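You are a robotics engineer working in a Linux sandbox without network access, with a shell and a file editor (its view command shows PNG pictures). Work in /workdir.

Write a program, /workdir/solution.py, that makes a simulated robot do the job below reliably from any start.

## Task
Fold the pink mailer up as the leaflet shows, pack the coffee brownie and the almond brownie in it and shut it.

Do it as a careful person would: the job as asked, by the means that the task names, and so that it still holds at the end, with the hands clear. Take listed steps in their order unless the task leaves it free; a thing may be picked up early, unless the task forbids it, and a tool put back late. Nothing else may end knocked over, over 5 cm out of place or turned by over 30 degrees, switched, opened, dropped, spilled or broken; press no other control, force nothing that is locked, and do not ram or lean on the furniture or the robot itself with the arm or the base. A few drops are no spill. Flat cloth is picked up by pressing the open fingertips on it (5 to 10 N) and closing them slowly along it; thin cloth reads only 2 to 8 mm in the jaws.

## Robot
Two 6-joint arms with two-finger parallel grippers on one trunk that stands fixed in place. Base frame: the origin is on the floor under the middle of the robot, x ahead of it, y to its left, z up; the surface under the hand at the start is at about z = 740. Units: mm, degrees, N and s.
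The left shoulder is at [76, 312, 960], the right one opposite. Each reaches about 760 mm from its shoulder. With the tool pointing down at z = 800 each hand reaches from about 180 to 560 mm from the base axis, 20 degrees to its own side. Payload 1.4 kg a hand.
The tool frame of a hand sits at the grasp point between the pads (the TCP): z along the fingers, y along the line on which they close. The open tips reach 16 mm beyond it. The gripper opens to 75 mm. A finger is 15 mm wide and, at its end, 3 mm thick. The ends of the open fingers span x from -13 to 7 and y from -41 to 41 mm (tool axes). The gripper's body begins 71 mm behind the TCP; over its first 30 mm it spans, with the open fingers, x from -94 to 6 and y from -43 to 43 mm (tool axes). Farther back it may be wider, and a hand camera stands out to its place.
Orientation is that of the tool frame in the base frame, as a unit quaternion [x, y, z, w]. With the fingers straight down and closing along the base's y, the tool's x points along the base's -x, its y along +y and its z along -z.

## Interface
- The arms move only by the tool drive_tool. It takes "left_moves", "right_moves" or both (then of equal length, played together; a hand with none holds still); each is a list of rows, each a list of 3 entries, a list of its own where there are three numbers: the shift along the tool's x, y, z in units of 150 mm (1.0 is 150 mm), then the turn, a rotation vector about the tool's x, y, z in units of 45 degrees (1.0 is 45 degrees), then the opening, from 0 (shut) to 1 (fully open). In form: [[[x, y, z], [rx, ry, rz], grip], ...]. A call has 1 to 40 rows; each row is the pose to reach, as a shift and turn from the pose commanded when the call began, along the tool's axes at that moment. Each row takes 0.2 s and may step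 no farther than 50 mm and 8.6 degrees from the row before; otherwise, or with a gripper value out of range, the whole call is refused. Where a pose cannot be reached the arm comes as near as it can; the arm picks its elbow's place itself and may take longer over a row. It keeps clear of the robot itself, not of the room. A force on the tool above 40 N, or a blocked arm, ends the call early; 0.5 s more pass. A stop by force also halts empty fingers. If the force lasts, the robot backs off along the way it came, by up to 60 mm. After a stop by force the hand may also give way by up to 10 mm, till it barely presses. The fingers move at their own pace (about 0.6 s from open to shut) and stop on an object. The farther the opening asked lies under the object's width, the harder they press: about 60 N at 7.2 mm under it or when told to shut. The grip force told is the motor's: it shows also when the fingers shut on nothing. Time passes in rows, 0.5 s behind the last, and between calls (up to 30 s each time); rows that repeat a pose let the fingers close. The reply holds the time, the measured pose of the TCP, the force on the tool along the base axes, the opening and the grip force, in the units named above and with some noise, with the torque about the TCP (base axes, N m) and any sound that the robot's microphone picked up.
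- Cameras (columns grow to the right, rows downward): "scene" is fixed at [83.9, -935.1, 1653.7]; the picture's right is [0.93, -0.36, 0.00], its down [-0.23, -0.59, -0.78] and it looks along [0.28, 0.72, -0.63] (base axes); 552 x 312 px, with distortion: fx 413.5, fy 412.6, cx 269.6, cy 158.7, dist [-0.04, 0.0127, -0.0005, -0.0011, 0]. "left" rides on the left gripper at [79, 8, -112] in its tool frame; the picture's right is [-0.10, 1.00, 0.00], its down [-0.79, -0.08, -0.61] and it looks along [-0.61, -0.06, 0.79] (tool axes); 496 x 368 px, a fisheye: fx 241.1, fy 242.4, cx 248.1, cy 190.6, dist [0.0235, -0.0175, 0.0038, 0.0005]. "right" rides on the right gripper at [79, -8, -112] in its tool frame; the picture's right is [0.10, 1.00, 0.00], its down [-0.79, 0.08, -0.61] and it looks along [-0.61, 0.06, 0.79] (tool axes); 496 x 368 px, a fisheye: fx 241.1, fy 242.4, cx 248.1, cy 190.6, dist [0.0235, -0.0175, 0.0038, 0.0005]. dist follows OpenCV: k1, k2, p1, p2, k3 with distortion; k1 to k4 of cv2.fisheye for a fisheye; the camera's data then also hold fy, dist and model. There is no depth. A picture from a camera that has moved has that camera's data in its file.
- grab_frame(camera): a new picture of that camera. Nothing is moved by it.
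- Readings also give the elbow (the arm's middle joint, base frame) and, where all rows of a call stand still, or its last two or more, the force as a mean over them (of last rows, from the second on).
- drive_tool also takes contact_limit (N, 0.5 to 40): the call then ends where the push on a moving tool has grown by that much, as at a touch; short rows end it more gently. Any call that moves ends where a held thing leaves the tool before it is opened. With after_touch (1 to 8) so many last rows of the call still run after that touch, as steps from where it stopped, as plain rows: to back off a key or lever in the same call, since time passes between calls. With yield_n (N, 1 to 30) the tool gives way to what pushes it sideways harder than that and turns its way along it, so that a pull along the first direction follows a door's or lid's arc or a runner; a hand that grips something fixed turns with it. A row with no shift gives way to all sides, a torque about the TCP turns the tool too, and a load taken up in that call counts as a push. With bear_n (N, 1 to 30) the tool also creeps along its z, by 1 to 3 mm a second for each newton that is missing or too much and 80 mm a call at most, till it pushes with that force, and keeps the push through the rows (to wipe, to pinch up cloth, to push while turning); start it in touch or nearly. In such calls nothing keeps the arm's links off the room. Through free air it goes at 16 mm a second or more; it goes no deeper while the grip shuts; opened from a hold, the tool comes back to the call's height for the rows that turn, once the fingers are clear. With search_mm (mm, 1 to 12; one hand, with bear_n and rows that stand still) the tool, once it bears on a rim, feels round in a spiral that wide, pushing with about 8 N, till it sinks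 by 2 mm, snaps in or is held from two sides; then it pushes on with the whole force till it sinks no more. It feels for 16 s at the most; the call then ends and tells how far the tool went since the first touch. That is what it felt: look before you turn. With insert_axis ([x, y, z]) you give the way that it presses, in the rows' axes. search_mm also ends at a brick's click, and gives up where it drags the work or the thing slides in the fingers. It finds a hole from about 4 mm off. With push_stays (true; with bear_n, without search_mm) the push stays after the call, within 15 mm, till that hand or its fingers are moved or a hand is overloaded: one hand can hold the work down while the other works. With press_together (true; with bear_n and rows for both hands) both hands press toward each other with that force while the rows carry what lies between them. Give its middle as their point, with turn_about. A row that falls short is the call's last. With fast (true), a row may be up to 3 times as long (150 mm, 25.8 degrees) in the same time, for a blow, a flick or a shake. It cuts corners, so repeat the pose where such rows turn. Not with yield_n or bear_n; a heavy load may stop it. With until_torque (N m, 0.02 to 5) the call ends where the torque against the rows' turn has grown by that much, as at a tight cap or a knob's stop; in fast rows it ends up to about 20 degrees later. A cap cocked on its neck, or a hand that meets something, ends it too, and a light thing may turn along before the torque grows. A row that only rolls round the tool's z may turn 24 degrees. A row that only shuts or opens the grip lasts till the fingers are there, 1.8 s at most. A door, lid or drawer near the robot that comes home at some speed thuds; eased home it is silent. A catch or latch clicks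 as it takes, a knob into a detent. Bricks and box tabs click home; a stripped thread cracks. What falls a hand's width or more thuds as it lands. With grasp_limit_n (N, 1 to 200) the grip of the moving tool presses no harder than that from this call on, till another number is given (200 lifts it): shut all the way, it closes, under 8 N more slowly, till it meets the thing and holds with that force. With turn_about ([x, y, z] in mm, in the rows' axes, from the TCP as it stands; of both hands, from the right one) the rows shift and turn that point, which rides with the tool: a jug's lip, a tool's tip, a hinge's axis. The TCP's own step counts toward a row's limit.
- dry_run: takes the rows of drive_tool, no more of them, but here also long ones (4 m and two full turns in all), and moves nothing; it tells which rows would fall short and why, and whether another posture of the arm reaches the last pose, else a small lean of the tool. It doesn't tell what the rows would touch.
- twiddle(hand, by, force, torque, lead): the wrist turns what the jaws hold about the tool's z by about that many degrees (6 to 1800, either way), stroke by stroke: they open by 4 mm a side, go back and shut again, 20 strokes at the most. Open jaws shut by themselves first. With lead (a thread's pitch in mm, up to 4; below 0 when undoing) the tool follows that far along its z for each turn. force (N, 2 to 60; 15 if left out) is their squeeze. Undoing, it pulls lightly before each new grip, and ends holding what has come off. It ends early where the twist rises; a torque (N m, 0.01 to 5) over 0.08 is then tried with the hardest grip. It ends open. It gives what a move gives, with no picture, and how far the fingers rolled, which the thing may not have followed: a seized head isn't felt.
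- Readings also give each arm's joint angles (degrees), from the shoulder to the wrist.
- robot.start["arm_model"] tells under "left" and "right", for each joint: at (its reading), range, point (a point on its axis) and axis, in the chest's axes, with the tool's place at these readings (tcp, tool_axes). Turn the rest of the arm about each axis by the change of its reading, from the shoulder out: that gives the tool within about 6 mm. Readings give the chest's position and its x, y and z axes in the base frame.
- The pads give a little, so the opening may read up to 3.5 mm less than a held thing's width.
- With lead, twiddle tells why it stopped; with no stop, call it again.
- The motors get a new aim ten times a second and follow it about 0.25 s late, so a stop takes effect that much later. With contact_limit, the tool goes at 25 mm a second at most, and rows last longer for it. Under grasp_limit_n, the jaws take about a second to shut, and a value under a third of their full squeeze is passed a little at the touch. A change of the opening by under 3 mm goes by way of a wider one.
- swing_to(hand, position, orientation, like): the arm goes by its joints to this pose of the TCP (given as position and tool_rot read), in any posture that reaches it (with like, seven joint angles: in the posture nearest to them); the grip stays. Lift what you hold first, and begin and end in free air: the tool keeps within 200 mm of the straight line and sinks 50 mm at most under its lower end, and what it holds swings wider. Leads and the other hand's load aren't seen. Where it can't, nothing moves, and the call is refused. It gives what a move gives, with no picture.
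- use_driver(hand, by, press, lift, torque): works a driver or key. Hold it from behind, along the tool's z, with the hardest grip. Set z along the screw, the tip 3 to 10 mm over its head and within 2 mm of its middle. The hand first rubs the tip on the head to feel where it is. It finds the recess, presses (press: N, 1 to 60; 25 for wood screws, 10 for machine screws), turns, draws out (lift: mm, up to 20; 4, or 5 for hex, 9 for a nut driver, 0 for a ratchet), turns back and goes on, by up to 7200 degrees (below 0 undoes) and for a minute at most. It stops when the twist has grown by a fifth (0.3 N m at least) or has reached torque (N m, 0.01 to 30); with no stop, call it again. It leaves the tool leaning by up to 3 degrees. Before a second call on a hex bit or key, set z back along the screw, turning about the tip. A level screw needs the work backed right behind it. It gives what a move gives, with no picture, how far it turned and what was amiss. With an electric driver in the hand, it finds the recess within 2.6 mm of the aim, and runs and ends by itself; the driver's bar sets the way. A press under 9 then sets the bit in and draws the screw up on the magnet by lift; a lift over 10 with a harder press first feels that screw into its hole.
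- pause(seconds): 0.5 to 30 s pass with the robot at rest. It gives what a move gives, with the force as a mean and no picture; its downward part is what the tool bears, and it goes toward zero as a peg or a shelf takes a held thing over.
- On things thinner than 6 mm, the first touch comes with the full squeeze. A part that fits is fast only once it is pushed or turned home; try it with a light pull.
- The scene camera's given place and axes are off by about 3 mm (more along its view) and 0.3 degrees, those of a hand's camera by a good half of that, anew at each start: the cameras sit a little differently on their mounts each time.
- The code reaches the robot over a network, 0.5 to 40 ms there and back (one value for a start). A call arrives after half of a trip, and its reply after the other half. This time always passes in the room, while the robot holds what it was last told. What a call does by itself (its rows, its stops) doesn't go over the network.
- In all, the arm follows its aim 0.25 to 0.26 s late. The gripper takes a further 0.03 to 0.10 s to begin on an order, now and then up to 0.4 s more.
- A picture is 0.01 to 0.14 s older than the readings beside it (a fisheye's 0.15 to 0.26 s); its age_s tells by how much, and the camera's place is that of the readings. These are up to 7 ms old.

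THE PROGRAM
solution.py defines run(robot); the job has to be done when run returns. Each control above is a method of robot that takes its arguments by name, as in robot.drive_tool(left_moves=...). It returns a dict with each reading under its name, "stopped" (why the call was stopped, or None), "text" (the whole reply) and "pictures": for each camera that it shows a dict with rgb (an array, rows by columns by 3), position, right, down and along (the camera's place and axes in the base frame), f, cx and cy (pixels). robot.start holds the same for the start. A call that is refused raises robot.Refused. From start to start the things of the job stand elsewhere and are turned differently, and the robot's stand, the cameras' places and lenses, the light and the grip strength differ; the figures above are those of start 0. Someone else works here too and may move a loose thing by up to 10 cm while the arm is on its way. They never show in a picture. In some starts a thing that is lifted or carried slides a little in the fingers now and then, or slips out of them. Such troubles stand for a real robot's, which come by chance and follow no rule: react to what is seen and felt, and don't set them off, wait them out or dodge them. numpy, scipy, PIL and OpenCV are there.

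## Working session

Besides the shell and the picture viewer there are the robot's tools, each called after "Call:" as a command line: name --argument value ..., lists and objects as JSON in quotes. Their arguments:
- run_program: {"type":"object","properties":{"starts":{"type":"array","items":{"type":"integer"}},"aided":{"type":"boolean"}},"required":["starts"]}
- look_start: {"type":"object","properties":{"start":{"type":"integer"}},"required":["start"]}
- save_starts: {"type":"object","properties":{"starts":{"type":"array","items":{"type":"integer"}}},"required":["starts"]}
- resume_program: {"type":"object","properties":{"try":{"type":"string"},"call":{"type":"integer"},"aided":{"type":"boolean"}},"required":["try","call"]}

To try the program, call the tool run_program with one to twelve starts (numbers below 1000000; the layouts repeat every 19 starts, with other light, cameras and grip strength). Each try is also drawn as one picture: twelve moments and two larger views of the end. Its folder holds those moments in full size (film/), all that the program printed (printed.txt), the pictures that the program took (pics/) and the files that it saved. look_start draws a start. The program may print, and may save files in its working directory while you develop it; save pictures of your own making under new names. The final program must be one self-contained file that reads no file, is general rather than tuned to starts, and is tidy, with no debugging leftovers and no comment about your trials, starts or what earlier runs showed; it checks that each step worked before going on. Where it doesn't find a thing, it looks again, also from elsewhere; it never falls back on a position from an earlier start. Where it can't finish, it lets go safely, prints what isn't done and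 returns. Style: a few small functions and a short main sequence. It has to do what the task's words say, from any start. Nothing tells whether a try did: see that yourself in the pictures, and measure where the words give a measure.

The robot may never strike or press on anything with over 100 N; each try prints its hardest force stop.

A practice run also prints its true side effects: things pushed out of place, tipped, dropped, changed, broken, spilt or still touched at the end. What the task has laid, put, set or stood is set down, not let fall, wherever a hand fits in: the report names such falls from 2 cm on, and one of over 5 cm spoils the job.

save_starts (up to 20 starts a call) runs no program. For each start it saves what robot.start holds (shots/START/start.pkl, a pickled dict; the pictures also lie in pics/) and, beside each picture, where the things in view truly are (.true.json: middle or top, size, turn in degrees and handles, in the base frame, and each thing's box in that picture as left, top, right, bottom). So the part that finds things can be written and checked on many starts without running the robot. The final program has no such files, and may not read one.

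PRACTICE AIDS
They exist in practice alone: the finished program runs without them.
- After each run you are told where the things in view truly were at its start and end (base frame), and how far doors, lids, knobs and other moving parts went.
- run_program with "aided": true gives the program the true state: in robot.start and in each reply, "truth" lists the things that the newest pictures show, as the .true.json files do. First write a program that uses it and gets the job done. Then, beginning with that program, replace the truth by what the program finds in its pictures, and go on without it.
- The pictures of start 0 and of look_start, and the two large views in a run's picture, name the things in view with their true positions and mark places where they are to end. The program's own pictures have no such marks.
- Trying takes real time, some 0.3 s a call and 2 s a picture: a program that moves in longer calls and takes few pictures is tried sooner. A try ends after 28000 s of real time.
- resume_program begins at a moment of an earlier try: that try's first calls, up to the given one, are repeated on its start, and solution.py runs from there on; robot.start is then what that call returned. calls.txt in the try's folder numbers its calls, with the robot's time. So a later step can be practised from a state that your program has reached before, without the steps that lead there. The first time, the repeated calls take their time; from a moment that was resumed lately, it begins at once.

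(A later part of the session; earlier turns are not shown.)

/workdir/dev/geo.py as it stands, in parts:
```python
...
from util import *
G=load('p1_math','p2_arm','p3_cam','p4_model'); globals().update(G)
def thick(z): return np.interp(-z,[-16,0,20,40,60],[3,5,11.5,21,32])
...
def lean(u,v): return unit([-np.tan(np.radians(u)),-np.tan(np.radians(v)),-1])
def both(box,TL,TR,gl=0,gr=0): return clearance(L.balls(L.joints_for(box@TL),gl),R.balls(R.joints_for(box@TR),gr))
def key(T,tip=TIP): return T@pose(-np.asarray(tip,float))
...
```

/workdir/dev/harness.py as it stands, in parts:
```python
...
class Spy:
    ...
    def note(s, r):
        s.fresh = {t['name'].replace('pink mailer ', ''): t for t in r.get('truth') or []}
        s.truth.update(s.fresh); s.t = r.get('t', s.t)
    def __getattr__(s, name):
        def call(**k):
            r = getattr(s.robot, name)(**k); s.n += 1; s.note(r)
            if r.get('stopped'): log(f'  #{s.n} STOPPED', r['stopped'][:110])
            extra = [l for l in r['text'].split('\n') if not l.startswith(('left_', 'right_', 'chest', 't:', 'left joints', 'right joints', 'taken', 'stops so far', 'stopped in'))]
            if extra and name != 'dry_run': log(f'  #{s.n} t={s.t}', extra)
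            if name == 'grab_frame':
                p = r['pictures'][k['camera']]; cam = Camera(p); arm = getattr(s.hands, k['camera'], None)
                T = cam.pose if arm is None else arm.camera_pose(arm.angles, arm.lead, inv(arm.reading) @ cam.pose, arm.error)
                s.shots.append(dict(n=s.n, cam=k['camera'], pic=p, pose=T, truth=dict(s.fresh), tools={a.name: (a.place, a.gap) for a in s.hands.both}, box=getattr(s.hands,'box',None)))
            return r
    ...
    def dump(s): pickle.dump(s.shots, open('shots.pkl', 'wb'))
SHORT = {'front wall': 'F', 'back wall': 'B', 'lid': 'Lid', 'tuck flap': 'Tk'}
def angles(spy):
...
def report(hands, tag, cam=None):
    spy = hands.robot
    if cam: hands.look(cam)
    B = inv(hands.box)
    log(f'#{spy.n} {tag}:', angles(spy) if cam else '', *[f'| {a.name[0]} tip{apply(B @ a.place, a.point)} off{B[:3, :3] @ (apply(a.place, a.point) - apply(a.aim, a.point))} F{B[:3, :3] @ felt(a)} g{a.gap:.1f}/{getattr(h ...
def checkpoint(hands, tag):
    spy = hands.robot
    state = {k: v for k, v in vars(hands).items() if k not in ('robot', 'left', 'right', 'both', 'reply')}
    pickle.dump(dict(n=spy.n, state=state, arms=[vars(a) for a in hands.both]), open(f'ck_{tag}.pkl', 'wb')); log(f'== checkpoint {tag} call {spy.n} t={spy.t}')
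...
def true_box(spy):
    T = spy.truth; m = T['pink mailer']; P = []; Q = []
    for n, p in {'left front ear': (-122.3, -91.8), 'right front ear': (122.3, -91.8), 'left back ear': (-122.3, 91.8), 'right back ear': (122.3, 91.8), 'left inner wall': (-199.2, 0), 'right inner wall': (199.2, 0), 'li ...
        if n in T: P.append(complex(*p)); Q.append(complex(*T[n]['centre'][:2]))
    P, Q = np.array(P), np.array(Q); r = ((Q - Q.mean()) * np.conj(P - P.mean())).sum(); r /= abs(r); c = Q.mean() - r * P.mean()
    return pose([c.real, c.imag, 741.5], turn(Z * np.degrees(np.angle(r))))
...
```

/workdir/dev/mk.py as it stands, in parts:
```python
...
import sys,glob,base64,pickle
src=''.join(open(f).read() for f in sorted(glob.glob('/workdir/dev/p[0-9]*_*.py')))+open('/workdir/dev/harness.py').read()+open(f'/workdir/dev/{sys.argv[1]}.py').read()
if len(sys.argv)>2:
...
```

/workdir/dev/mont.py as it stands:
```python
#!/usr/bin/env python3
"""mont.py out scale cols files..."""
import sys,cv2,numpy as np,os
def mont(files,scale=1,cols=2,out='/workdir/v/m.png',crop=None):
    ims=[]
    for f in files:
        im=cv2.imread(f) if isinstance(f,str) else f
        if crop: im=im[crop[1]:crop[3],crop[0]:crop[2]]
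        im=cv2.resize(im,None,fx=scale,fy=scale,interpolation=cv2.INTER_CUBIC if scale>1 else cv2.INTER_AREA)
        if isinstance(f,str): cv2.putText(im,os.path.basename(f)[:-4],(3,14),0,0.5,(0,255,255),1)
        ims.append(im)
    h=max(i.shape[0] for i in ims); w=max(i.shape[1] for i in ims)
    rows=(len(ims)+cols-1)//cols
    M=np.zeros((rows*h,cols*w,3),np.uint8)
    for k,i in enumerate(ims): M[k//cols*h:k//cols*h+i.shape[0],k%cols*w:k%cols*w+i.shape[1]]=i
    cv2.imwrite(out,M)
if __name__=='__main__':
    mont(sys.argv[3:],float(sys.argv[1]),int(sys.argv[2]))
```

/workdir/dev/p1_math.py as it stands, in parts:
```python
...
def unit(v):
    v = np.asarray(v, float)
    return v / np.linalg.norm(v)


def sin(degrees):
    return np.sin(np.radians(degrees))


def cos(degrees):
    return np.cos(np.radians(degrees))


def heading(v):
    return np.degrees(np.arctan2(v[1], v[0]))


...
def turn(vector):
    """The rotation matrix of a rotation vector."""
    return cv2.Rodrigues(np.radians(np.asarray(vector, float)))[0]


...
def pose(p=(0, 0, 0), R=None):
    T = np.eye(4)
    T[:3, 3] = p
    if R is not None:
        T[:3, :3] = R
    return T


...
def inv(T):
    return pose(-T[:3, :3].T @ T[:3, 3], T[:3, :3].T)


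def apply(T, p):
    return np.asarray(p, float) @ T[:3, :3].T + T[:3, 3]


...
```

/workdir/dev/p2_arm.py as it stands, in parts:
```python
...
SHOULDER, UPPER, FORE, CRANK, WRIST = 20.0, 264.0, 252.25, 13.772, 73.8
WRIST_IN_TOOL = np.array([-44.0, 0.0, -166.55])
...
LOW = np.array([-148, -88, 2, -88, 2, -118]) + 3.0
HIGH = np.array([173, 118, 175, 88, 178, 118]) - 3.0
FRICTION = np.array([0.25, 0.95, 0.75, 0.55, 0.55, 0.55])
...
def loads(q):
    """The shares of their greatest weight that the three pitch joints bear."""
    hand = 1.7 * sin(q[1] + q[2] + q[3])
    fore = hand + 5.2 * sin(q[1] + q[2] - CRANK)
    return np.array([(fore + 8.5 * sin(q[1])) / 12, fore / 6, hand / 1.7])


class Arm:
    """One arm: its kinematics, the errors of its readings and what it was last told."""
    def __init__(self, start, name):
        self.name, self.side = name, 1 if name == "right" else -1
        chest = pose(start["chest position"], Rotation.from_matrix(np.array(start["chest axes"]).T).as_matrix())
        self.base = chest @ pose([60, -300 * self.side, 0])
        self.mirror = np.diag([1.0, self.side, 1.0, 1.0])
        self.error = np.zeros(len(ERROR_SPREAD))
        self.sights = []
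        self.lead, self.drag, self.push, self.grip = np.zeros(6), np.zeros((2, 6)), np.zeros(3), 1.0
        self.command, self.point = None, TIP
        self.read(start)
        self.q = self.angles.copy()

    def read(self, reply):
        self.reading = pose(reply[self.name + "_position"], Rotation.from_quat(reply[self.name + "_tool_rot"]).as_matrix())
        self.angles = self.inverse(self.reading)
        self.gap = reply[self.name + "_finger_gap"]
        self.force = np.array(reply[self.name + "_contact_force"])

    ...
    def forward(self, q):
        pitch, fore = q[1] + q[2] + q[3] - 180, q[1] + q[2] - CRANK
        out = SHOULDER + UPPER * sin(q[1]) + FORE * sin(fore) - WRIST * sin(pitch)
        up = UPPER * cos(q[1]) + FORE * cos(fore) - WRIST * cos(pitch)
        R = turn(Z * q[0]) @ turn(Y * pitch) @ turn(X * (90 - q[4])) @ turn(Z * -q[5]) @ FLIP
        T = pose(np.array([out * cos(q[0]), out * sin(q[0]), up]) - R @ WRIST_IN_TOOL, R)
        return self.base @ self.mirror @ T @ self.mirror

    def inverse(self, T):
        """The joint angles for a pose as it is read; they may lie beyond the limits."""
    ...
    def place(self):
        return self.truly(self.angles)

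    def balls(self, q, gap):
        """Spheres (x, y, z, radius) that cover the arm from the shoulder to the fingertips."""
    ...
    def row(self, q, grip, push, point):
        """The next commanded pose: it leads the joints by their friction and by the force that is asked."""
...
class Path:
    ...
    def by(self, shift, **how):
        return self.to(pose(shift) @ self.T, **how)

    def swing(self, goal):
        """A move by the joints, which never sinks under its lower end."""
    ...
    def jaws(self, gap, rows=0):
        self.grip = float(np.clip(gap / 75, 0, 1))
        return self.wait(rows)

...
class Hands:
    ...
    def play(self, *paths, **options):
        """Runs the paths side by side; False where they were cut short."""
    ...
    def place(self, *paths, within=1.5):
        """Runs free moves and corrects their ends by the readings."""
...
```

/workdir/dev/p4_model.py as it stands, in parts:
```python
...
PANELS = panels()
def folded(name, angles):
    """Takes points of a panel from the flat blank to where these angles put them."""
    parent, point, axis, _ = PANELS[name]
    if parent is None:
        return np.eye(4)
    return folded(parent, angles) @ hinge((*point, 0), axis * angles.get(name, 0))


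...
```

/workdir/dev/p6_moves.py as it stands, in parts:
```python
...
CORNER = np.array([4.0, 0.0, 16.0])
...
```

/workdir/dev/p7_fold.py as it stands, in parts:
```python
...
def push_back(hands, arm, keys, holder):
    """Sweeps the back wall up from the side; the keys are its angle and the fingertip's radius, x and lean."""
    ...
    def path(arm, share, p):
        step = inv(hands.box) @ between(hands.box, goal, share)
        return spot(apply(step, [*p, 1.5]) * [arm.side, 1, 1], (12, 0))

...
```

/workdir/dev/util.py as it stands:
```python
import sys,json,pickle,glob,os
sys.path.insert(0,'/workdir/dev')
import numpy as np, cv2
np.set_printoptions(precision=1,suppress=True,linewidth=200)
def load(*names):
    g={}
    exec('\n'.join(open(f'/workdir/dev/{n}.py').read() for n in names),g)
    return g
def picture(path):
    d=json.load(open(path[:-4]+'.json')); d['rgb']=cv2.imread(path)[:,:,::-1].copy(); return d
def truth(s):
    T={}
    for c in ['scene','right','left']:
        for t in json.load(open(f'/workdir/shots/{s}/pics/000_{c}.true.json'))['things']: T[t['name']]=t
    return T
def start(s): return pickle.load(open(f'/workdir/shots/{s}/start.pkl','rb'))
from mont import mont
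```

```bash
mkdir -p /workdir/sim && cd /workdir && cat > dev/sim.py <<'E'
"""My own small physics model of the arms and the card, from measured values. Offers the robot's calls."""
import os,sys,pickle,copy
os.environ['MUJOCO_GL']='disable'
sys.path.insert(0,'/workdir/dev')
import mujoco
from util import *
K=load('p1_math','p2_arm','p3_cam','p4_model'); globals().update({k:K[k] for k in 'Arm pose inv apply turn turn_of PANELS folded X Y Z Rotation SHOULDER UPPER FORE CRANK WRIST WRIST_IN_TOOL FRICTION LOW HIGH sin cos unit heading nudge'.split()})
KP=np.array([80,80,80,10,10,10.]); KD=np.array([5,5,5,1.5,1.5,1.5])
NAME={'floor':'pink mailer','front':'front wall','back':'back wall','lid':'lid','tuck':'tuck flap'}
for s,w in((1,'right'),(-1,'left')):
    for k,n in{'front ear':'front ear','back ear':'back ear','wing':'lid wing','outer':'outer wall','rim':'wall top','inner':'inner wall'}.items(): NAME[k,s]=w+' '+n
def tag(n): return n if isinstance(n,str) else ('R' if n[1]>0 else 'L')+n[0].replace(' ','_')
CREASE=dict(front=4.5,back=4.5,lid=4.1,tuck=3.9,wing=2.65,outer=2.9,rim=2.9,inner=2.9); CREASE['front ear']=CREASE['back ear']=1.44
HINGES=[n for n in PANELS if n!='floor']
def f(v,k=1e-3): return ' '.join(f'{x*k:.6g}' for x in np.ravel(v))
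def quat(R): return f(np.roll(Rotation.from_matrix(R).as_quat(),1),1)
def xml(mu,mucard):
    meshes=[]
    def mesh(name,V): meshes.append(f'<mesh name="{name}" vertex="{f(V)}"/>'); return f'type="mesh" mesh="{name}"'
    def panel(n,origin):
        parent,point,axis,outline=PANELS[n]; o=np.array(outline,float); p=np.r_[point,0] if parent else np.zeros(3)
        if n[0]=='inner': o=o[abs(o[:,0])<231]
        lo,hi=o.min(0),o.max(0)
        if n in('floor','front','back','lid') or n[0] in('outer','rim'): g=f'type="box" pos="{f(np.r_[(lo+hi)/2,0]-p)}" size="{f(np.r_[(hi-lo)/2,1.5])}"'
        else: g=mesh(tag(n),[np.r_[q,z]-p for q in o for z in(-1.5,1.5)])
        j=f'<joint name="{tag(n)}" axis="{f(axis,1)}" stiffness="{CREASE[n if isinstance(n,str) else n[0]]*180/np.pi/1000}" damping="0.004" armature="2e-5" range="-178 178" limited="true"/>' if parent else '<joint type="free" name="floor"/>'
        return f'<body name="{tag(n)}" pos="{f(p-origin)}">{j}<geom name="{tag(n)}" class="card" {g}/>'+''.join(panel(c,p) for c in PANELS if PANELS[c][0]==n)+'</body>'
    def ring(z,s):
        lo=np.interp(-z,[-16,38,53,71],[-8,-60,-94,-94]); t=np.interp(-z,[-16,0,20,40,60,71],[3,5,11.5,21,32,32])
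        return [(x,s*y,z) for x in(4,lo) for y in(0,t)]
    def arm(a,s):
        J=lambda i,ax: f'<joint name="{a}{i}" axis="{ax}" damping="{KD[i]}" armature="{0.04 if i<3 else 0.005}" frictionloss="{np.radians(FRICTION[i])*KP[i]}" solreffriction="0.004 1" solimpfriction="0.999 0.9999 0.001"/>'
        fingers=''.join(f'<body name="{a}f{k}" gravcomp="1"><joint name="{a}f{k}" type="slide" axis="0 {k} 0" armature="0.6" damping="120" range="0 0.0375" limited="true"/>'+''.join(f'<geom name="{a}_finger{"+" if k>0 else "-"}{i}" class="hand" mass="0.02" {mesh(f"{a}f{k}{i}",ring(z0,k)+ring(z1,k))}/>' for i,(z0,z1) in enumerate([(16,0),(0,-20),(-20,-38),(-38,-71)]))+'</body>' for k in(1,-1))
        Rt=np.diag([-1.,1,-1]); e=FORE*np.array([-sin(CRANK),0,cos(CRANK)])
        return f'''<body name="{a}0" pos="{f([60,-300*s,960])}" gravcomp="1">{J(0,f"0 0 {s}")}<geom class="ghost" size="0.03" mass="0.5"/>
<body pos="{f([SHOULDER,0,0])}" gravcomp="1">{J(1,"0 1 0")}<geom name="{a}_upper" class="hand" type="capsule" size="0.034" fromto="0 0 0.02 0 0 {UPPER/1000}" mass="1.2"/>
<body pos="{f([0,0,UPPER])}" gravcomp="1">{J(2,"0 1 0")}<geom name="{a}_fore" class="hand" type="capsule" size="0.03" fromto="-0.06 0 0 {f(e)}" mass="1"/>
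<body pos="{f(e)}" gravcomp="1">{J(3,"0 1 0")}<geom name="{a}_wrist" class="hand" type="capsule" size="0.034" fromto="{f([0,0,WRIST])} {f([70,0,WRIST])}" mass="0.4"/>
<body pos="{f([0,0,WRIST])}" quat="{quat(turn(Y*180)@turn(X*90*s))}" gravcomp="1">{J(4,f"{-s} 0 0")}<geom class="ghost" size="0.03" mass="0.3"/>
<body gravcomp="1">{J(5,f"0 0 {-s}")}<geom class="ghost" size="0.03" mass="0.1"/>
<body name="{a}tool" pos="{f(-Rt@WRIST_IN_TOOL)}" quat="{quat(Rt)}" gravcomp="1">
<geom name="{a}_body" class="hand" type="box" pos="-0.044 0 -0.086" size="0.05 0.043 0.015" mass="0.3"/>
<geom name="{a}_motor" class="hand" type="cylinder" pos="-0.044 0 -0.135" size="0.031 0.035" mass="0.3"/>
<geom name="{a}_cam" class="hand" type="box" pos="0.08 0 -0.118" size="0.016 0.018 0.016" mass="0.03"/>
<geom name="{a}_bracket" class="hand" type="box" pos="0.03 0 -0.121" size="0.04 0.01 0.006" mass="0.01"/>{fingers}</body></body></body></body></body></body></body>'''
    world=panel('floor',np.zeros(3))+arm('l',-1)+arm('r',1)+''.join(f'<body name="b{i}" pos="0.4 {y} 0.75"><joint type="free" name="b{i}"/><geom name="brownie{i}" class="card" type="box" size="0.0525 0.02 0.01" mass="0.06" friction="0.5"/></body>' for i,y in enumerate((.6,-.6)))
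    act=''.join(f'<position joint="{a}{i}" kp="{KP[i]}"/>' for a in'lr' for i in range(6))+''.join(f'<position joint="{a}f1" kp="33000" forcerange="-120 120" forcelimited="true"/>' for a in'lr')
    eq=''.join(f'<joint joint1="{a}f1" joint2="{a}f-1" solref="0.004 1" solimp="0.99 0.999 0.001"/>' for a in'lr')
    ex=''.join(f'<exclude body1="floor" body2="{k}inner"/>' for k in'LR')
    return f'''<mujoco><compiler angle="degree"/><option timestep="0.002" integrator="implicitfast" cone="elliptic" impratio="5" iterations="40" tolerance="1e-7"/>
<default><geom solref="0.004 1" solimp="0.99 0.999 0.0005"/>
<default class="card"><geom density="165" friction="{mucard}" contype="1" conaffinity="15"/></default>
<default class="hand"><geom friction="{mu}" contype="2" conaffinity="9"/></default><default class="ghost"><geom contype="0" conaffinity="0" group="3"/></default></default>
<asset>{"".join(meshes)}</asset><worldbody><geom name="table" type="plane" size="2 2 1" pos="0 0 0.74" friction="0.35" contype="8" conaffinity="3"/>
<geom name="trunk" type="box" pos="0.01 0 0.82" size="0.15 0.445 0.035" contype="8" conaffinity="3"/>{world}</worldbody><contact>{ex}</contact><equality>{eq}</equality><actuator>{act}</actuator></mujoco>'''.replace('name="l_','contype="4" conaffinity="11" name="l_')
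BASE=start(17)
class Sim:
    class Refused(Exception): pass
    def __init__(s,box=(410,0,-90),angles={},seed=0,noise=0.0,mu=0.7,mucard=0.4,stiff=1.0):
        s.args=dict(seed=seed,noise=noise,mu=mu,mucard=mucard,stiff=stiff); s.m=m=mujoco.MjModel.from_xml_string(xml(mu,mucard)); s.d=d=mujoco.MjData(m); r=np.random.default_rng(seed)
        adr=lambda n: m.joint(n).qposadr[0]
        s.h=np.array([adr(tag(n)) for n in HINGES]); s.j={a:np.array([adr(f'{a[0]}{i}') for i in range(6)]) for a in('left','right')}; s.g={a:adr(a[0]+'f1') for a in s.j}
        for n in HINGES: m.joint(tag(n)).stiffness[0]*=stiff
        s.off={a:r.normal(0,0.13*noise,6) for a in s.j}
        for a in s.j:
            for i in range(6): m.joint(f'{a[0]}{i}').frictionloss[0]*=1+0.2*noise*r.uniform(-1,1)
        st={k:v for k,v in BASE.items() if k!='pictures'}; st['chest position']=[0,0,960]; st['chest axes']=np.eye(3).tolist()
        s.kin={a:Arm(st,a) for a in s.j}; s.target={a:s.kin[a].angles.copy() for a in s.j}; s.command={a:s.kin[a].reading for a in s.j}; s.grip={a:1. for a in s.j}; s.jaw={a:1. for a in s.j}; s.limit={a:60 for a in s.j}
        for a in s.j: d.qpos[s.j[a]]=np.radians(s.target[a]+s.off[a]); d.qpos[s.g[a]]=d.qpos[adr(a[0]+'f-1')]=0.0375
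        s.locked={1:False,-1:False}; s.set(box,angles); s.film=[]; s.touch={}; s.start=dict(st); s.run(0.3); s.start.update(s.reply()); s.start['truth']=s.truth()
    def set(s,box=None,angles=None):
        if box is not None: s.d.qpos[:7]=[box[0]/1e3,box[1]/1e3,.7415,cos(box[2]/2),0,0,sin(box[2]/2)]
        if angles is not None:
            s.d.qpos[s.h]=s.m.qpos_spring[s.h]=np.radians([angles.get(n,angles.get(n[0],0)) for n in HINGES])
            for k in(1,-1):
                if all(angles.get((n,k),angles.get(n,0))>85 for n in('outer','rim','inner')): s.lock(k)
        s.d.qvel[:]=0; mujoco.mj_forward(s.m,s.d)
    def lock(s,k):
        s.locked[k]=True
        for n in('outer','rim','inner'): j=s.m.joint(tag((n,k))); j.stiffness[0]=5; s.m.qpos_spring[j.qposadr[0]]=np.pi/2; j.damping[0]=0.03
    def angles(s): return dict(zip(HINGES,np.degrees(s.d.qpos[s.h])))
    def box(s): return pose(s.d.qpos[:3]*1e3,s.d.xmat[s.m.body('floor').id].reshape(3,3))
    def save(s): return pickle.dumps(dict(args=s.args,qpos=s.d.qpos,spring=s.m.qpos_spring,time=s.d.time,**{k:getattr(s,k) for k in'target command grip jaw limit locked'.split()}))
    @staticmethod
    def load(b,**args):
        c=pickle.loads(b); s=Sim(**{**c.pop('args'),**args}); s.d.qpos[:]=c.pop('qpos'); s.m.qpos_spring[:]=c.pop('spring'); s.d.time=c.pop('time'); s.d.qvel[:]=0; vars(s).update(c)
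        for k in(1,-1):
            if s.locked[k]: s.lock(k)
        mujoco.mj_forward(s.m,s.d); s.start.update(s.reply()); return s
    def contacts(s):
        out={}; F=np.zeros(6); total={'l':np.zeros(3),'r':np.zeros(3)}; B=inv(s.box())
        for i,c in enumerate(s.d.contact):
            a,b=s.m.geom(c.geom1).name,s.m.geom(c.geom2).name; mujoco.mj_contactForce(s.m,s.d,i,F); w=c.frame.reshape(3,3).T@F[:3]
            for n,k in((a,-1),(b,1)):
                if n[1]=='_': total[n[0]]+=k*w
            if F[0]>0.01 and('table' not in(a,b) or '_' in(a[1],b[1])):
                key=tuple(sorted((a,b),key=lambda n:(n[1]!='_',n))); e=out.setdefault(key,[0,np.zeros(3)]); e[0]+=F[0]; e[1]+=F[0]*apply(B,c.pos*1e3)
        return {k:(v[0],v[1]/v[0]) for k,v in out.items()},total
    def said(s,least=0.15): return ' '.join(f"{a}>{b}:{F:.1f}@{p[0]:.0f},{p[1]:.0f},{p[2]:.0f}" for(a,b),(F,p) in s.contacts()[0].items() if F>least)
    def run(s,seconds,goal=None,watch=None):
        n=int(round(seconds/0.02)); first=dict(s.target); m,d=s.m,s.d; free=np.array([not(h[0] in('outer','rim','inner') and s.locked[h[1]]) for h in HINGES])
        for i in range(1,n+1):
            for k,a in enumerate(s.j):
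                if goal and a in goal: s.target[a]=first[a]+(goal[a]-first[a])*i/n
                d.ctrl[6*k:6*k+6]=np.radians(s.target[a]+s.off[a]); s.jaw[a]+=np.clip(s.grip[a]-s.jaw[a],-.033,.033); d.ctrl[12+k]=s.jaw[a]*0.0375-(0.002 if s.jaw[a]<=0 else 0); m.actuator_forcerange[12+k]=[-2*s.limit[a],120]
            mujoco.mj_step(m,d,10)
            t=np.degrees(d.qpos[s.h]); r=np.degrees(m.qpos_spring[s.h]); r2=np.maximum(r,np.where(t>11,.56*t-6,t-11-abs(t)*.44)); r2=np.minimum(r2,np.where(t>-11,t+11,.56*t+6)); m.qpos_spring[s.h[free]]=np.radians(r2[free])
            if i%5==0:
                A=s.angles()
                for k in(1,-1):
                    if not s.locked[k] and A['outer',k]>60:
                        p=apply(folded(('inner',k),A),[k*230.4,0,0])
                        if abs(p[0]*k-91.7)<2.2 and p[2]<3: s.lock(k); free=np.array([not(h[0] in('outer','rim','inner') and s.locked[h[1]]) for h in HINGES]); s.sound='click'
                C,total=s.contacts()
                for key,(F,p) in C.items(): s.touch[key]=max(s.touch.get(key,0),F)
                if watch and max(np.linalg.norm(total[a[0]]) for a in watch)>40: return 'stopped: the force on the tool passed its limit at 40 N'
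    def reply(s,stopped=None):
        r=dict(t=round(s.d.time,1),stopped=stopped,text='heard a click' if getattr(s,'sound',None) else ''); s.sound=None; total=s.contacts()[1]
        for k,a in enumerate(s.j):
            T=s.kin[a].forward(np.degrees(s.d.qpos[s.j[a]])-s.off[a]); r[a+'_position']=T[:3,3].tolist(); r[a+'_tool_rot']=Rotation.from_matrix(T[:3,:3]).as_quat().tolist()
            r[a+'_finger_gap']=s.d.qpos[s.g[a]]*2e3; r[a+'_contact_force']=total[a[0]].tolist(); r[a+'_grasp_force']=max(0,-s.d.actuator_force[12+k]/2)
        return r
    def drive_tool(s,left_moves=None,right_moves=None,grasp_limit_n=None,**o):
        moves={a:v for a,v in(('left',left_moves),('right',right_moves)) if v}; first=dict(s.command); stopped=None; far=False
        for a in moves:
            if grasp_limit_n: s.limit[a]=min(60,grasp_limit_n)
        for i in range(len(next(iter(moves.values())))):
            goal={}
            for a in moves:
                p,w,s.grip[a]=moves[a][i]; s.command[a]=first[a]@pose(np.array(p)*150,turn(np.array(w)*45)); goal[a]=np.clip(s.kin[a].inverse(s.command[a]),LOW-3,HIGH+3)
            stopped=s.run(0.2,goal,moves)
            if s.every and i%s.every==0: s.snap()
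            if stopped:
                for a in s.j: s.target[a]=np.degrees(s.d.qpos[s.j[a]])-s.off[a]; s.command[a]=s.kin[a].forward(s.target[a])
                break
        s.run(0.4); return s.reply(stopped)
    every=0
    def swing_to(s,hand,position,orientation):
        s.command[hand]=pose(position,Rotation.from_quat(orientation).as_matrix()); s.run(0.4,{hand:s.kin[hand].inverse(s.command[hand])}); return s.reply()
    def pause(s,seconds): s.run(seconds); return s.reply()
    def truth(s):
        B=s.box(); A=s.angles(); out=[dict(name='pink mailer',centre=B[:3,3].round().tolist(),yaw=round(heading(B[:3,0]),1),tilt=round(np.degrees(np.arccos(min(1,B[2,2])))))]
        for n in HINGES:
            T=B@folded(n,A); o=np.array(PANELS[n][3]); out.append(dict(name='pink mailer '+NAME[n],now=A[n],centre=apply(T,np.r_[(o.min(0)+o.max(0))/2,0]).tolist(),pivot=apply(T,np.r_[PANELS[n][1],0]).tolist(),axis=(T[:3,:3]@PANELS[n][2]).tolist()))
        for i,n in enumerate(('coffee brownie','almond brownie')):
            b=s.d.body(f'b{i}'); out.append(dict(name=n,centre=(b.xpos*1e3).tolist(),yaw=heading(b.xmat.reshape(3,3)[:,0]),tilt=np.degrees(np.arccos(min(1,b.xmat[8])))))
        return out
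    def grab_frame(s,camera): r=s.reply(); r['truth']=s.truth(); r['pictures']={camera:dict(rgb=np.zeros((2,2,3),np.uint8),f=1,cx=0,cy=0,right=X,down=Y,along=Z,position=[0,0,0])}; return r
    def snap(s,label=''): s.film.append((label,s.d.qpos.copy()))
    def render(s,qpos=None,eye=(500,-420,380),at=(0,0,45),size=(330,250),span=430,frame=None):
        d=mujoco.MjData(s.m); d.qpos[:]=s.d.qpos if qpos is None else qpos; mujoco.mj_kinematics(s.m,d)
        B=frame if frame is not None else pose(d.qpos[:3]*1e3,turn(Z*heading(d.xmat[s.m.body('floor').id].reshape(3,3)[:,0]))); e,a=apply(B,eye),apply(B,at); z=unit(a-e); x=unit(np.cross(z,Z)); y=np.cross(z,x); w,h=size
        u,v=np.meshgrid(np.arange(w)-w/2,np.arange(h)-h/2); V=z*(np.linalg.norm(a-e)*w/span)+u[...,None]*x+v[...,None]*y; V=(V/np.linalg.norm(V,axis=2,keepdims=True)).reshape(-1,3)
        g=np.zeros(len(V),np.int32); D=np.zeros(len(V)); N=np.zeros(len(V)*3); groups=s.m.geom_group.copy()
        for i in range(s.m.ngeom):
            if s.m.geom(i).name.endswith(('trunk','upper','fore')): s.m.geom_group[i]=3
        mujoco.mj_multiRay(s.m,d,e/1e3,V.ravel(),np.array([1,1,1,0,0,0],np.uint8),1,-1,g,D,N,len(V),10); s.m.geom_group[:]=groups
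        def colour(n): return (215,225,230) if n=='table' else (120,190,120) if n[:2]=='l_' else (220,150,100) if n[:2]=='r_' else (90,200,240) if 'ear' in n or 'wing' in n else (80,110,150) if 'brownie' in n else (230,150,230) if 'inner' in n or 'tuck' in n else (170,150,250)
        C=np.array([colour(s.m.geom(i).name+'  ') if s.m.geom(i).name!='table' else (215,225,230) for i in range(s.m.ngeom)]+[(255,255,255)],float)
        im=(C[g]*(0.6+0.4*abs(N.reshape(-1,3)@unit(B[:3,:3]@[.45,-.25,.85])))[:,None]).reshape(h,w,3); g=g.reshape(h,w); im[1:][g[1:]!=g[:-1]]*=.55; im[:,1:][g[:,1:]!=g[:,:-1]]*=.55
        return im.astype(np.uint8)
    def sheet(s,frames=None,cols=4,out='/workdir/v/m.png',**view):
        ims=[]
        for label,q in frames or s.film: im=s.render(q,**view); cv2.putText(im,label[:40],(3,13),0,0.45,(0,0,0),1); ims.append(im)
        mont(ims,1,cols,out)
E
cat > dev/loc.py <<'E'
"""helpers to run solution pieces on my own model"""
import sys,glob,time; sys.path.insert(0,'/workdir/dev')
from sim import *
def program():
    G={}; exec(compile(''.join(open(f).read() for f in sorted(glob.glob('/workdir/dev/p[0-9]*_*.py')))+open('/workdir/dev/harness.py').read(),'prog','exec'),G); G['STEP']=False; return G
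def setup(sim,G=None,quiet=False,park=True):
    G=G or program(); G['log']=(lambda *a:None) if quiet else print; hands=G['begin'](sim); hands.box=pose(np.r_[sim.box()[:2,3],741.5],turn(Z*heading(sim.box()[:3,0])))
    def report(hands,tag,cam=None):
        sim.snap(tag)
        if quiet: return
        hands.robot.note(dict(truth=sim.truth())); B=inv(hands.box)
        print(f'{tag}:',G['angles'](hands.robot),*[f'| {a.name[0]} off{B[:3,:3]@(apply(a.place,a.point)-apply(a.aim,a.point))} g{a.gap:.0f}' for a in hands.both if a.place[2,3]<860],'\n      ',sim.said())
    G['report']=report; G['checkpoint']=lambda *a: None
    if park: hands.place(*[G['Path'](a).jaws(0).swing(G['spot']([330,380,170])) for a in hands.both],within=9)
    return G,hands
E
cat > /tmp/t1.py <<'E'
import sys; sys.path.insert(0,'/workdir/dev')
from loc import *
t=time.time(); sim=Sim((384,-31,-90)); G,hands=setup(sim); L,R=hands.both; print(sim.d.time,time.time()-t)
G['loosen_side'](hands,R); G['locate'](hands); G['loosen_back'](hands,R); hands.play(hands.path(R).by(Z*40)); G['start_back'](hands,R); G['locate'](hands)
G['finish_back'](hands,R)
print(sim.d.time,time.time()-t); sim.sheet(); print(time.time()-t)
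E
python3 /tmp/t1.py 2>&1 | cut -c1-220
```

```text
  #1 t=0.7 ['']
  #2 t=1.1 ['']
  #3 t=3.3 ['']
3.299999999999858 0.4284834861755371
  #4 t=5.7 ['']
  #5 t=6.5 ['']
  #6 t=7.3 ['']
  #7 t=9.5 ['']
  #8 t=11.9 ['']
squeezed:  box[384.0, -32.0, 742.0] -89.9 tilt 0 | r off[2.1 2.2 0.5] g57 
       r_finger+0>Rinner:26.8@173,-3,1 r_finger-0>Rinner:7.4@230,-4,-1
  #9 t=16.5 ['']
roll 45: Riw=8 Row=-1 Rwt=-7 box[384.0, -32.0, 742.0] -89.9 tilt 0 | r off[0.3 1.9 0. ] g55 
       r_finger+0>Rinner:17.4@169,-3,-0
  #10 t=19.1 ['']
  #11 t=20.1 ['']
  #12 t=22.5 ['']
opened: Riw=14 box[384.0, -31.0, 741.0] -89.9 tilt 0 | r off[0.3 2.  1.7] g72 
       
  #13 t=22.5 ['']
  located 383.9 -31.3 -89.9 Riw=14 box[384.0, -31.0, 741.0] -89.9 tilt 0
  #14 t=27.3 ['']
  #15 t=28.1 ['']
  #16 t=28.9 ['']
  #17 t=29.7 ['']
  #18 t=31.9 ['']
  #19 t=34.3 ['']
squeezed: B=1 Lid=-1 Riw=14 box[382.0, -32.0, 741.0] -89.4 tilt 0 | r off[-1.   1.8  0.7] g53 
       r_finger+0>Rback_ear:23.8@123,69,1 r_finger-0>Rback_ear:7.7@110,122,2
  #20 t=39.9 ['']
roll 58: Riw=14 box[382.0, -32.0, 741.0] -89.3 tilt 0 | r off[-0.6  0.5  0. ] g51 
       r_finger+0>Rback_ear:19.1@118,66,1
  #21 t=43.5 ['']
  #22 t=44.5 ['']
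  #23 t=46.9 ['']
opened: Riw=14 box[382.0, -32.0, 741.0] -89.2 tilt 0 | r off[0.2 1.6 0.7] g64 
       
  #24 t=47.7 ['']
  #25 t=51.9 ['']
  #26 t=53.7 ['']
  #27 t=54.5 ['']
  #28 t=55.3 ['']
  #29 t=56.1 ['']
  #30 t=60.7 ['']
  #31 t=61.5 ['']
  #32 t=64.3 ['']
  #33 t=69.9 ['']
back top: Riw=14 box[382.0, -32.0, 741.0] -89.2 tilt 0 | l off[ 0.6 -0.1  1.2] g52 | r off[ -3.3 -13.6  -0.6] g-1 
       l_finger-0>floor:18.6@-16,-55,1
  #34 t=73.9 ['']
  #35 t=76.1 ['']
back free: Riw=14 box[382.0, -32.0, 741.0] -89.2 tilt 0 | l off[4.2 3.2 6.6] g52 | r off[0.4 1.  2.1] g-1 
       
  #36 t=76.1 ['']
  located 381.9 -31.9 -89.2 Riw=14 box[382.0, -32.0, 741.0] -89.2 tilt 0
  #37 t=77.7 ['']
  #38 t=78.5 ['']
  #39 t=79.3 ['']
  #40 t=81.9 ['']
  #41 t=82.7 ['']
  #42 t=85.5 ['']
  #43 t=91.9 ['']
back top: Riw=14 box[382.0, -32.0, 741.0] -89.2 tilt 0 | l off[0.1 0.  1. ] g-2 | r off[  9.3 -25.3 -19.4] g-1 
       l_finger-0>floor:18.5@5,-52,1
  #44 t=97.5 ['']
  #45 t=99.5 ['']
back free: Riw=14 box[382.0, -32.0, 741.0] -89.2 tilt 0 | l off[5.4 3.  8. ] g-1 
       
99.49999999994951 10.54408311843872
11.013033866882324
```

```bash
cd /workdir && sed -i "s/extra = \[l for l in r\['text'\].split('\\\\n') if not/extra = [l for l in r['text'].split('\\\\n') if l and not/" dev/harness.py && cat > /tmp/t1.py <<'E'
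import sys; sys.path.insert(0,'/workdir/dev')
from loc import *
t=time.time(); sim=Sim((401,-13,-90),{'back':40,'inner':16}); G,hands=setup(sim); L,R=hands.both
sim.every=3
G['finish_back'](hands,R)
print({k:round(v,1) for k,v in sim.touch.items()})
print(len(sim.film)); sim.sheet(sim.film[-26:-14],eye=(520,-300,300),at=(30,30,70),span=520); print(time.time()-t)
E
python3 /tmp/t1.py 2>&1 | cut -c1-420
```

```text
back top: B=108 Liw=16 Lid=-5 Rbe=4 Riw=16 RLw=8 Row=-1 Rwt=1 box[399.0, -11.0, 742.0] -89.9 tilt 0 | l off[-1.4 -0.6  1.4] g-2 | r off[11.6 31.2  4.7] g-2 
       l_finger-0>floor:19.9@5,-50,1 r_finger-0>back:6.3@60,52,34 r_finger-2>back:1.1@95,45,55 r_bracket>Rwing:6.4@141,19,133 Rback_ear>Router:8.9@153,56,1 r_finger-2>Rback_ear:0.7@95,45,55
back free: B=51 Liw=16 Lid=-3 Riw=16 box[398.0, -12.0, 741.0] -90.3 tilt 0 | l off[2.7 4.6 7.5] g-1 
       
{('l_finger-0', 'floor'): np.float64(29.3), ('r_finger+2', 'Rwing'): np.float64(1.2), ('r_finger+1', 'Rwing'): np.float64(1.7), ('r_finger+0', 'back'): np.float64(2.7), ('r_finger-1', 'Rback_ear'): np.float64(7.0), ('r_finger-2', 'Rback_ear'): np.float64(3.2), ('r_finger+0', 'Rback_ear'): np.float64(1.8), ('r_finger+1', 'Rback_ear'): np.float64(2.4), ('r_finger+1', 'back'): np.float64(2.0), ('r_finger-0', 'Rback_ear'
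46
4.166114091873169
```

View /workdir/v/m.png

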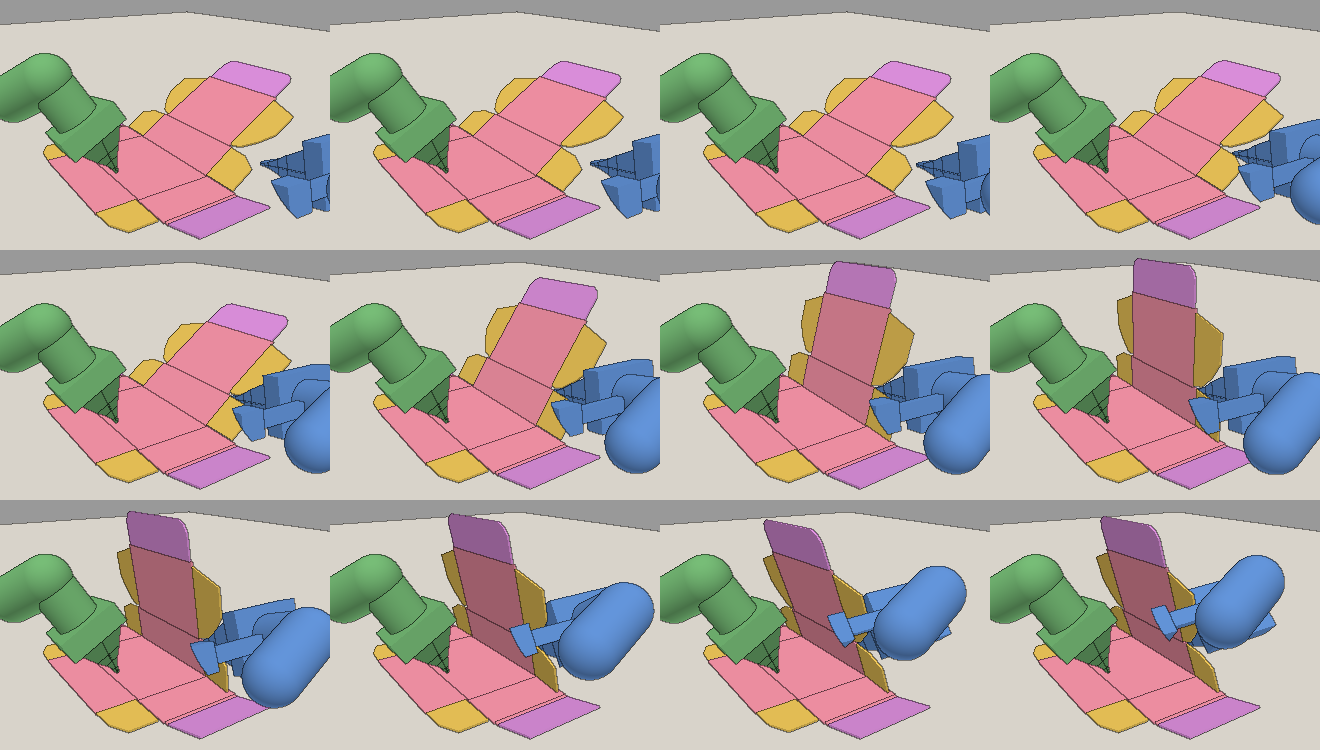

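```bash
cd /workdir
cat >> dev/loc.py <<'E'
import multiprocessing as mp
def short(A,least=3):
    return ' '.join(f'{tag(n).replace("_ear","E").replace("front","F").replace("back","B")}={A[n]:.0f}' for n in HINGES if abs(A[n])>least)
def limits(G,hands,sim):
    """watches commanded rows for joint limits, the trunk and the other arm"""
    worst=sim.worst=dict(limit=99,told=999,trunk=999); row=G['Arm'].row
    def watched(a,q,*r):
        T=row(a,q,*r); a.told=a.inverse(T); a.k=getattr(a,'k',0)+1
        worst['limit']=min(worst['limit'],(q-LOW).min(),(HIGH-q).min(),q[2]-21)
        if a.k%3==0:
            A=a.balls(a.told,a.grip*75)[7:]; worst['trunk']=min(worst['trunk'],(np.linalg.norm(np.maximum(0,abs(A[:,:3]-[10,0,820])-[150,445,35]),axis=1)-A[:,3]).min())
        a.trail=getattr(a,'trail',[])+[(a.told,a.grip)]
        return T
    G['Arm'].row=watched; play=G['Hands'].play
    def played(h,*p,**o):
        for a in h.both: a.trail=[(getattr(a,'told',a.q),a.grip)]
        r=play(h,*p,**o); n=max(len(a.trail) for a in h.both)
        for i in list(range(1,n,2))+[n-1]: worst['told']=min(worst['told'],G['clearance'](*[a.balls(a.trail[min(i,len(a.trail)-1)][0],a.trail[min(i,len(a.trail)-1)][1]*75) for a in h.both]))
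        if not r: sim.stops=getattr(sim,'stops',0)+1
        return r
    G['Hands'].play=played
def world(seed,box,angles,noise=1.0,code='',quiet=True):
    r=np.random.default_rng(seed+1000); k=noise if seed else 0
    A={n:(lambda a:a+(r.normal(0,1.5)*k if 5<abs(a)<88 else 0))(angles.get(n,angles.get(n[0],0))) for n in HINGES}
    sim=Sim(np.array(box)+k*r.normal(0,[5,5,1.5]),A,seed,k,mu=0.7+0.15*k*r.uniform(-1,1),mucard=0.45+0.12*k*r.uniform(-1,1),stiff=1+0.1*k*r.uniform(-1,1))
    G=program(); exec(code,G); G,hands=setup(sim,G,quiet); limits(G,hands,sim)
    def locate(h,guess=None):
        h.box=pose(np.r_[sim.box()[:2,3]+k*r.normal(0,1.2,2),741.5],turn(Z*(heading(sim.box()[:3,0])+k*r.normal(0,.4))))
        h.angles={n:a+k*r.normal(0,1.5) for n,a in sim.angles().items()}
    G['locate']=locate; locate(hands); sim.touch={}; sim.t0=sim.d.time; sim.b0=sim.box(); G['sim']=sim
    return sim,G,hands
def summary(sim,hide=()):
    T={}
    for(a,b),F in sim.touch.items():
        if a[1]=='_' and F>1: k=a.rstrip('+-0123')+'>'+b; T[k]=max(T.get(k,0),F)
    D=inv(sim.b0)@sim.box()
    return f"{short(sim.angles())} | moved {D[0,3]:.0f},{D[1,3]:.0f},{heading(D[:3,0]):.0f} {'LOCK'*sum(sim.locked.values())} {'STOP'*getattr(sim,'stops',0)} t{sim.d.time-sim.t0:.0f} "+' '.join(f'{k}{v:.0f}' for k,v in sim.worst.items() if v<dict(limit=1,told=25,trunk=35)[k])+' | '+' '.join(f'{k}:{F:.0f}' for k,F in T.items() if k not in hide)
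def _one(a):
    seed,box,angles,noise,code,hide=a; sim,G,hands=world(seed,box,angles,noise,code)
    try: G['step'](hands)
    except G['NotDone'] as e: return f'{seed}: NOTDONE {e} '+summary(sim,hide)
    return f'{seed}: '+getattr(sim,'note','')+summary(sim,hide)
def trials(code,box,angles,seeds=range(6),noise=1.0,hide=()):
    with mp.Pool(2) as p:
        for line in p.imap(_one,[(s,box,angles,noise,code,hide) for s in seeds]): print(line[:260])
def show(code,box,angles,seed=0,noise=1.0,**view):
    sim,G,hands=world(seed,box,angles,noise,code,quiet=False); G['STEP']=True
    try: G['step'](hands)
    except G['NotDone'] as e: print('NOTDONE',e)
    print(summary(sim)); sim.sheet(**view); return sim
E
cat > /tmp/b2.py <<'E'
import sys; sys.path.insert(0,'/workdir/dev')
from loc import *
code='''
def step(hands):
    keys = [(32, 60, 86, 75), (45, 54, 80, 76), (60, 50, 78, 76), (80, 50, 76, 76), (100, 52, 74, 72), (120, 54, 72, %d), (144, 54, 72, %d)]
    push_back(hands, hands.right, keys, ((-25, -100), (20, -22), 0, CORNER, 18, 40))
'''
for l in((62,55),(55,48)):
    print(l); trials(code%l,(420,0,-90),{'back':40,'inner':16},range(4))
E
time python3 /tmp/b2.py
```

```text
(62, 55)
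0: B=34 lid=-3 Rinner=16 Linner=16 | moved -2,4,2   t30 trunk25 | l_finger>front:28 l_finger>table:35
1: B=35 lid=-3 Rinner=15 Linner=14 | moved -2,5,3   t29 trunk31 | l_finger>front:31 l_finger>table:35 r_finger>Rback_ear:1
2: B=35 Rinner=13 Linner=18 | moved 2,5,3   t29 trunk29 | l_finger>front:28 l_finger>table:34 r_finger>Rback_ear:1
3: B=33 Rinner=15 Linner=14 | moved 2,5,3   t28 trunk29 | l_finger>front:24 l_finger>table:33
(55, 48)
0: B=34 lid=-3 Rinner=16 Linner=16 | moved -2,4,2   t30 trunk25 | l_finger>front:28 l_finger>table:35
1: B=35 lid=-3 Rinner=15 Linner=14 | moved -2,5,3   t30 trunk31 | l_finger>front:31 l_finger>table:35 r_finger>Rback_ear:1
2: B=35 Rinner=13 Linner=18 | moved 2,5,3   t30 trunk29 | l_finger>front:28 l_finger>table:34 r_finger>Rback_ear:1
3: B=33 Rinner=15 Linner=14 | moved 2,5,3   t29 trunk29 | l_finger>front:24 l_finger>table:33
real	0m11.149s
user	0m21.079s
sys	0m0.139s
```

```bash
cd /workdir && cat > /tmp/b2.py <<'E'
import sys; sys.path.insert(0,'/workdir/dev')
from loc import *
code='''
def step(hands):
    sim.every=5
    keys = [(32, 60, 86, 75), (45, 54, 80, 76), (60, 50, 78, 76), (80, 50, 76, 76), (100, 52, 74, 72), (120, 54, 72, %d), (144, 54, 72, %d)]
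    push_back(hands, hands.right, keys, ((-25, -90), (20, -22), 0, CORNER, 18, 0))
'''
sim=show(code%(55,48),(420,0,-90),{'back':40,'inner':16},span=560,size=(220,170),cols=6)
E
time python3 /tmp/b2.py | cut -c1-300
```

```text
back top: B=121 Lbe=-2 Liw=16 Lid=2 Rbe=-2 Riw=16 box[418.0, 1.0, 741.0] -89.8 tilt 0 | l off[0.1 0.2 0.7] g-2 | r off[ 6.7 22.3  7.1] g-2 
       Rback_ear>floor:10.7@95,59,1 Lback_ear>floor:10.7@-95,59,1 l_finger-0>front:20.7@26,-90,1 r_finger-0>back:7.6@81,41,37 Rback_ear>Router:3.3@98,59,1 Lback_ear>Louter:3.3@-98,59,1
back free: B=58 Liw=16 Lid=-2 Riw=16 box[418.0, 1.0, 741.0] -89.8 tilt 0 | l off[4.2 3.7 7.3] g-1 
       
B=58 Rinner=16 Linner=16 | moved -1,-2,0   t30  | l_finger>front:27 r_finger>Rback_ear:10 r_finger>Rwing:2 r_finger>back:9
real	0m4.817s
user	0m4.894s
sys	0m0.077s
```

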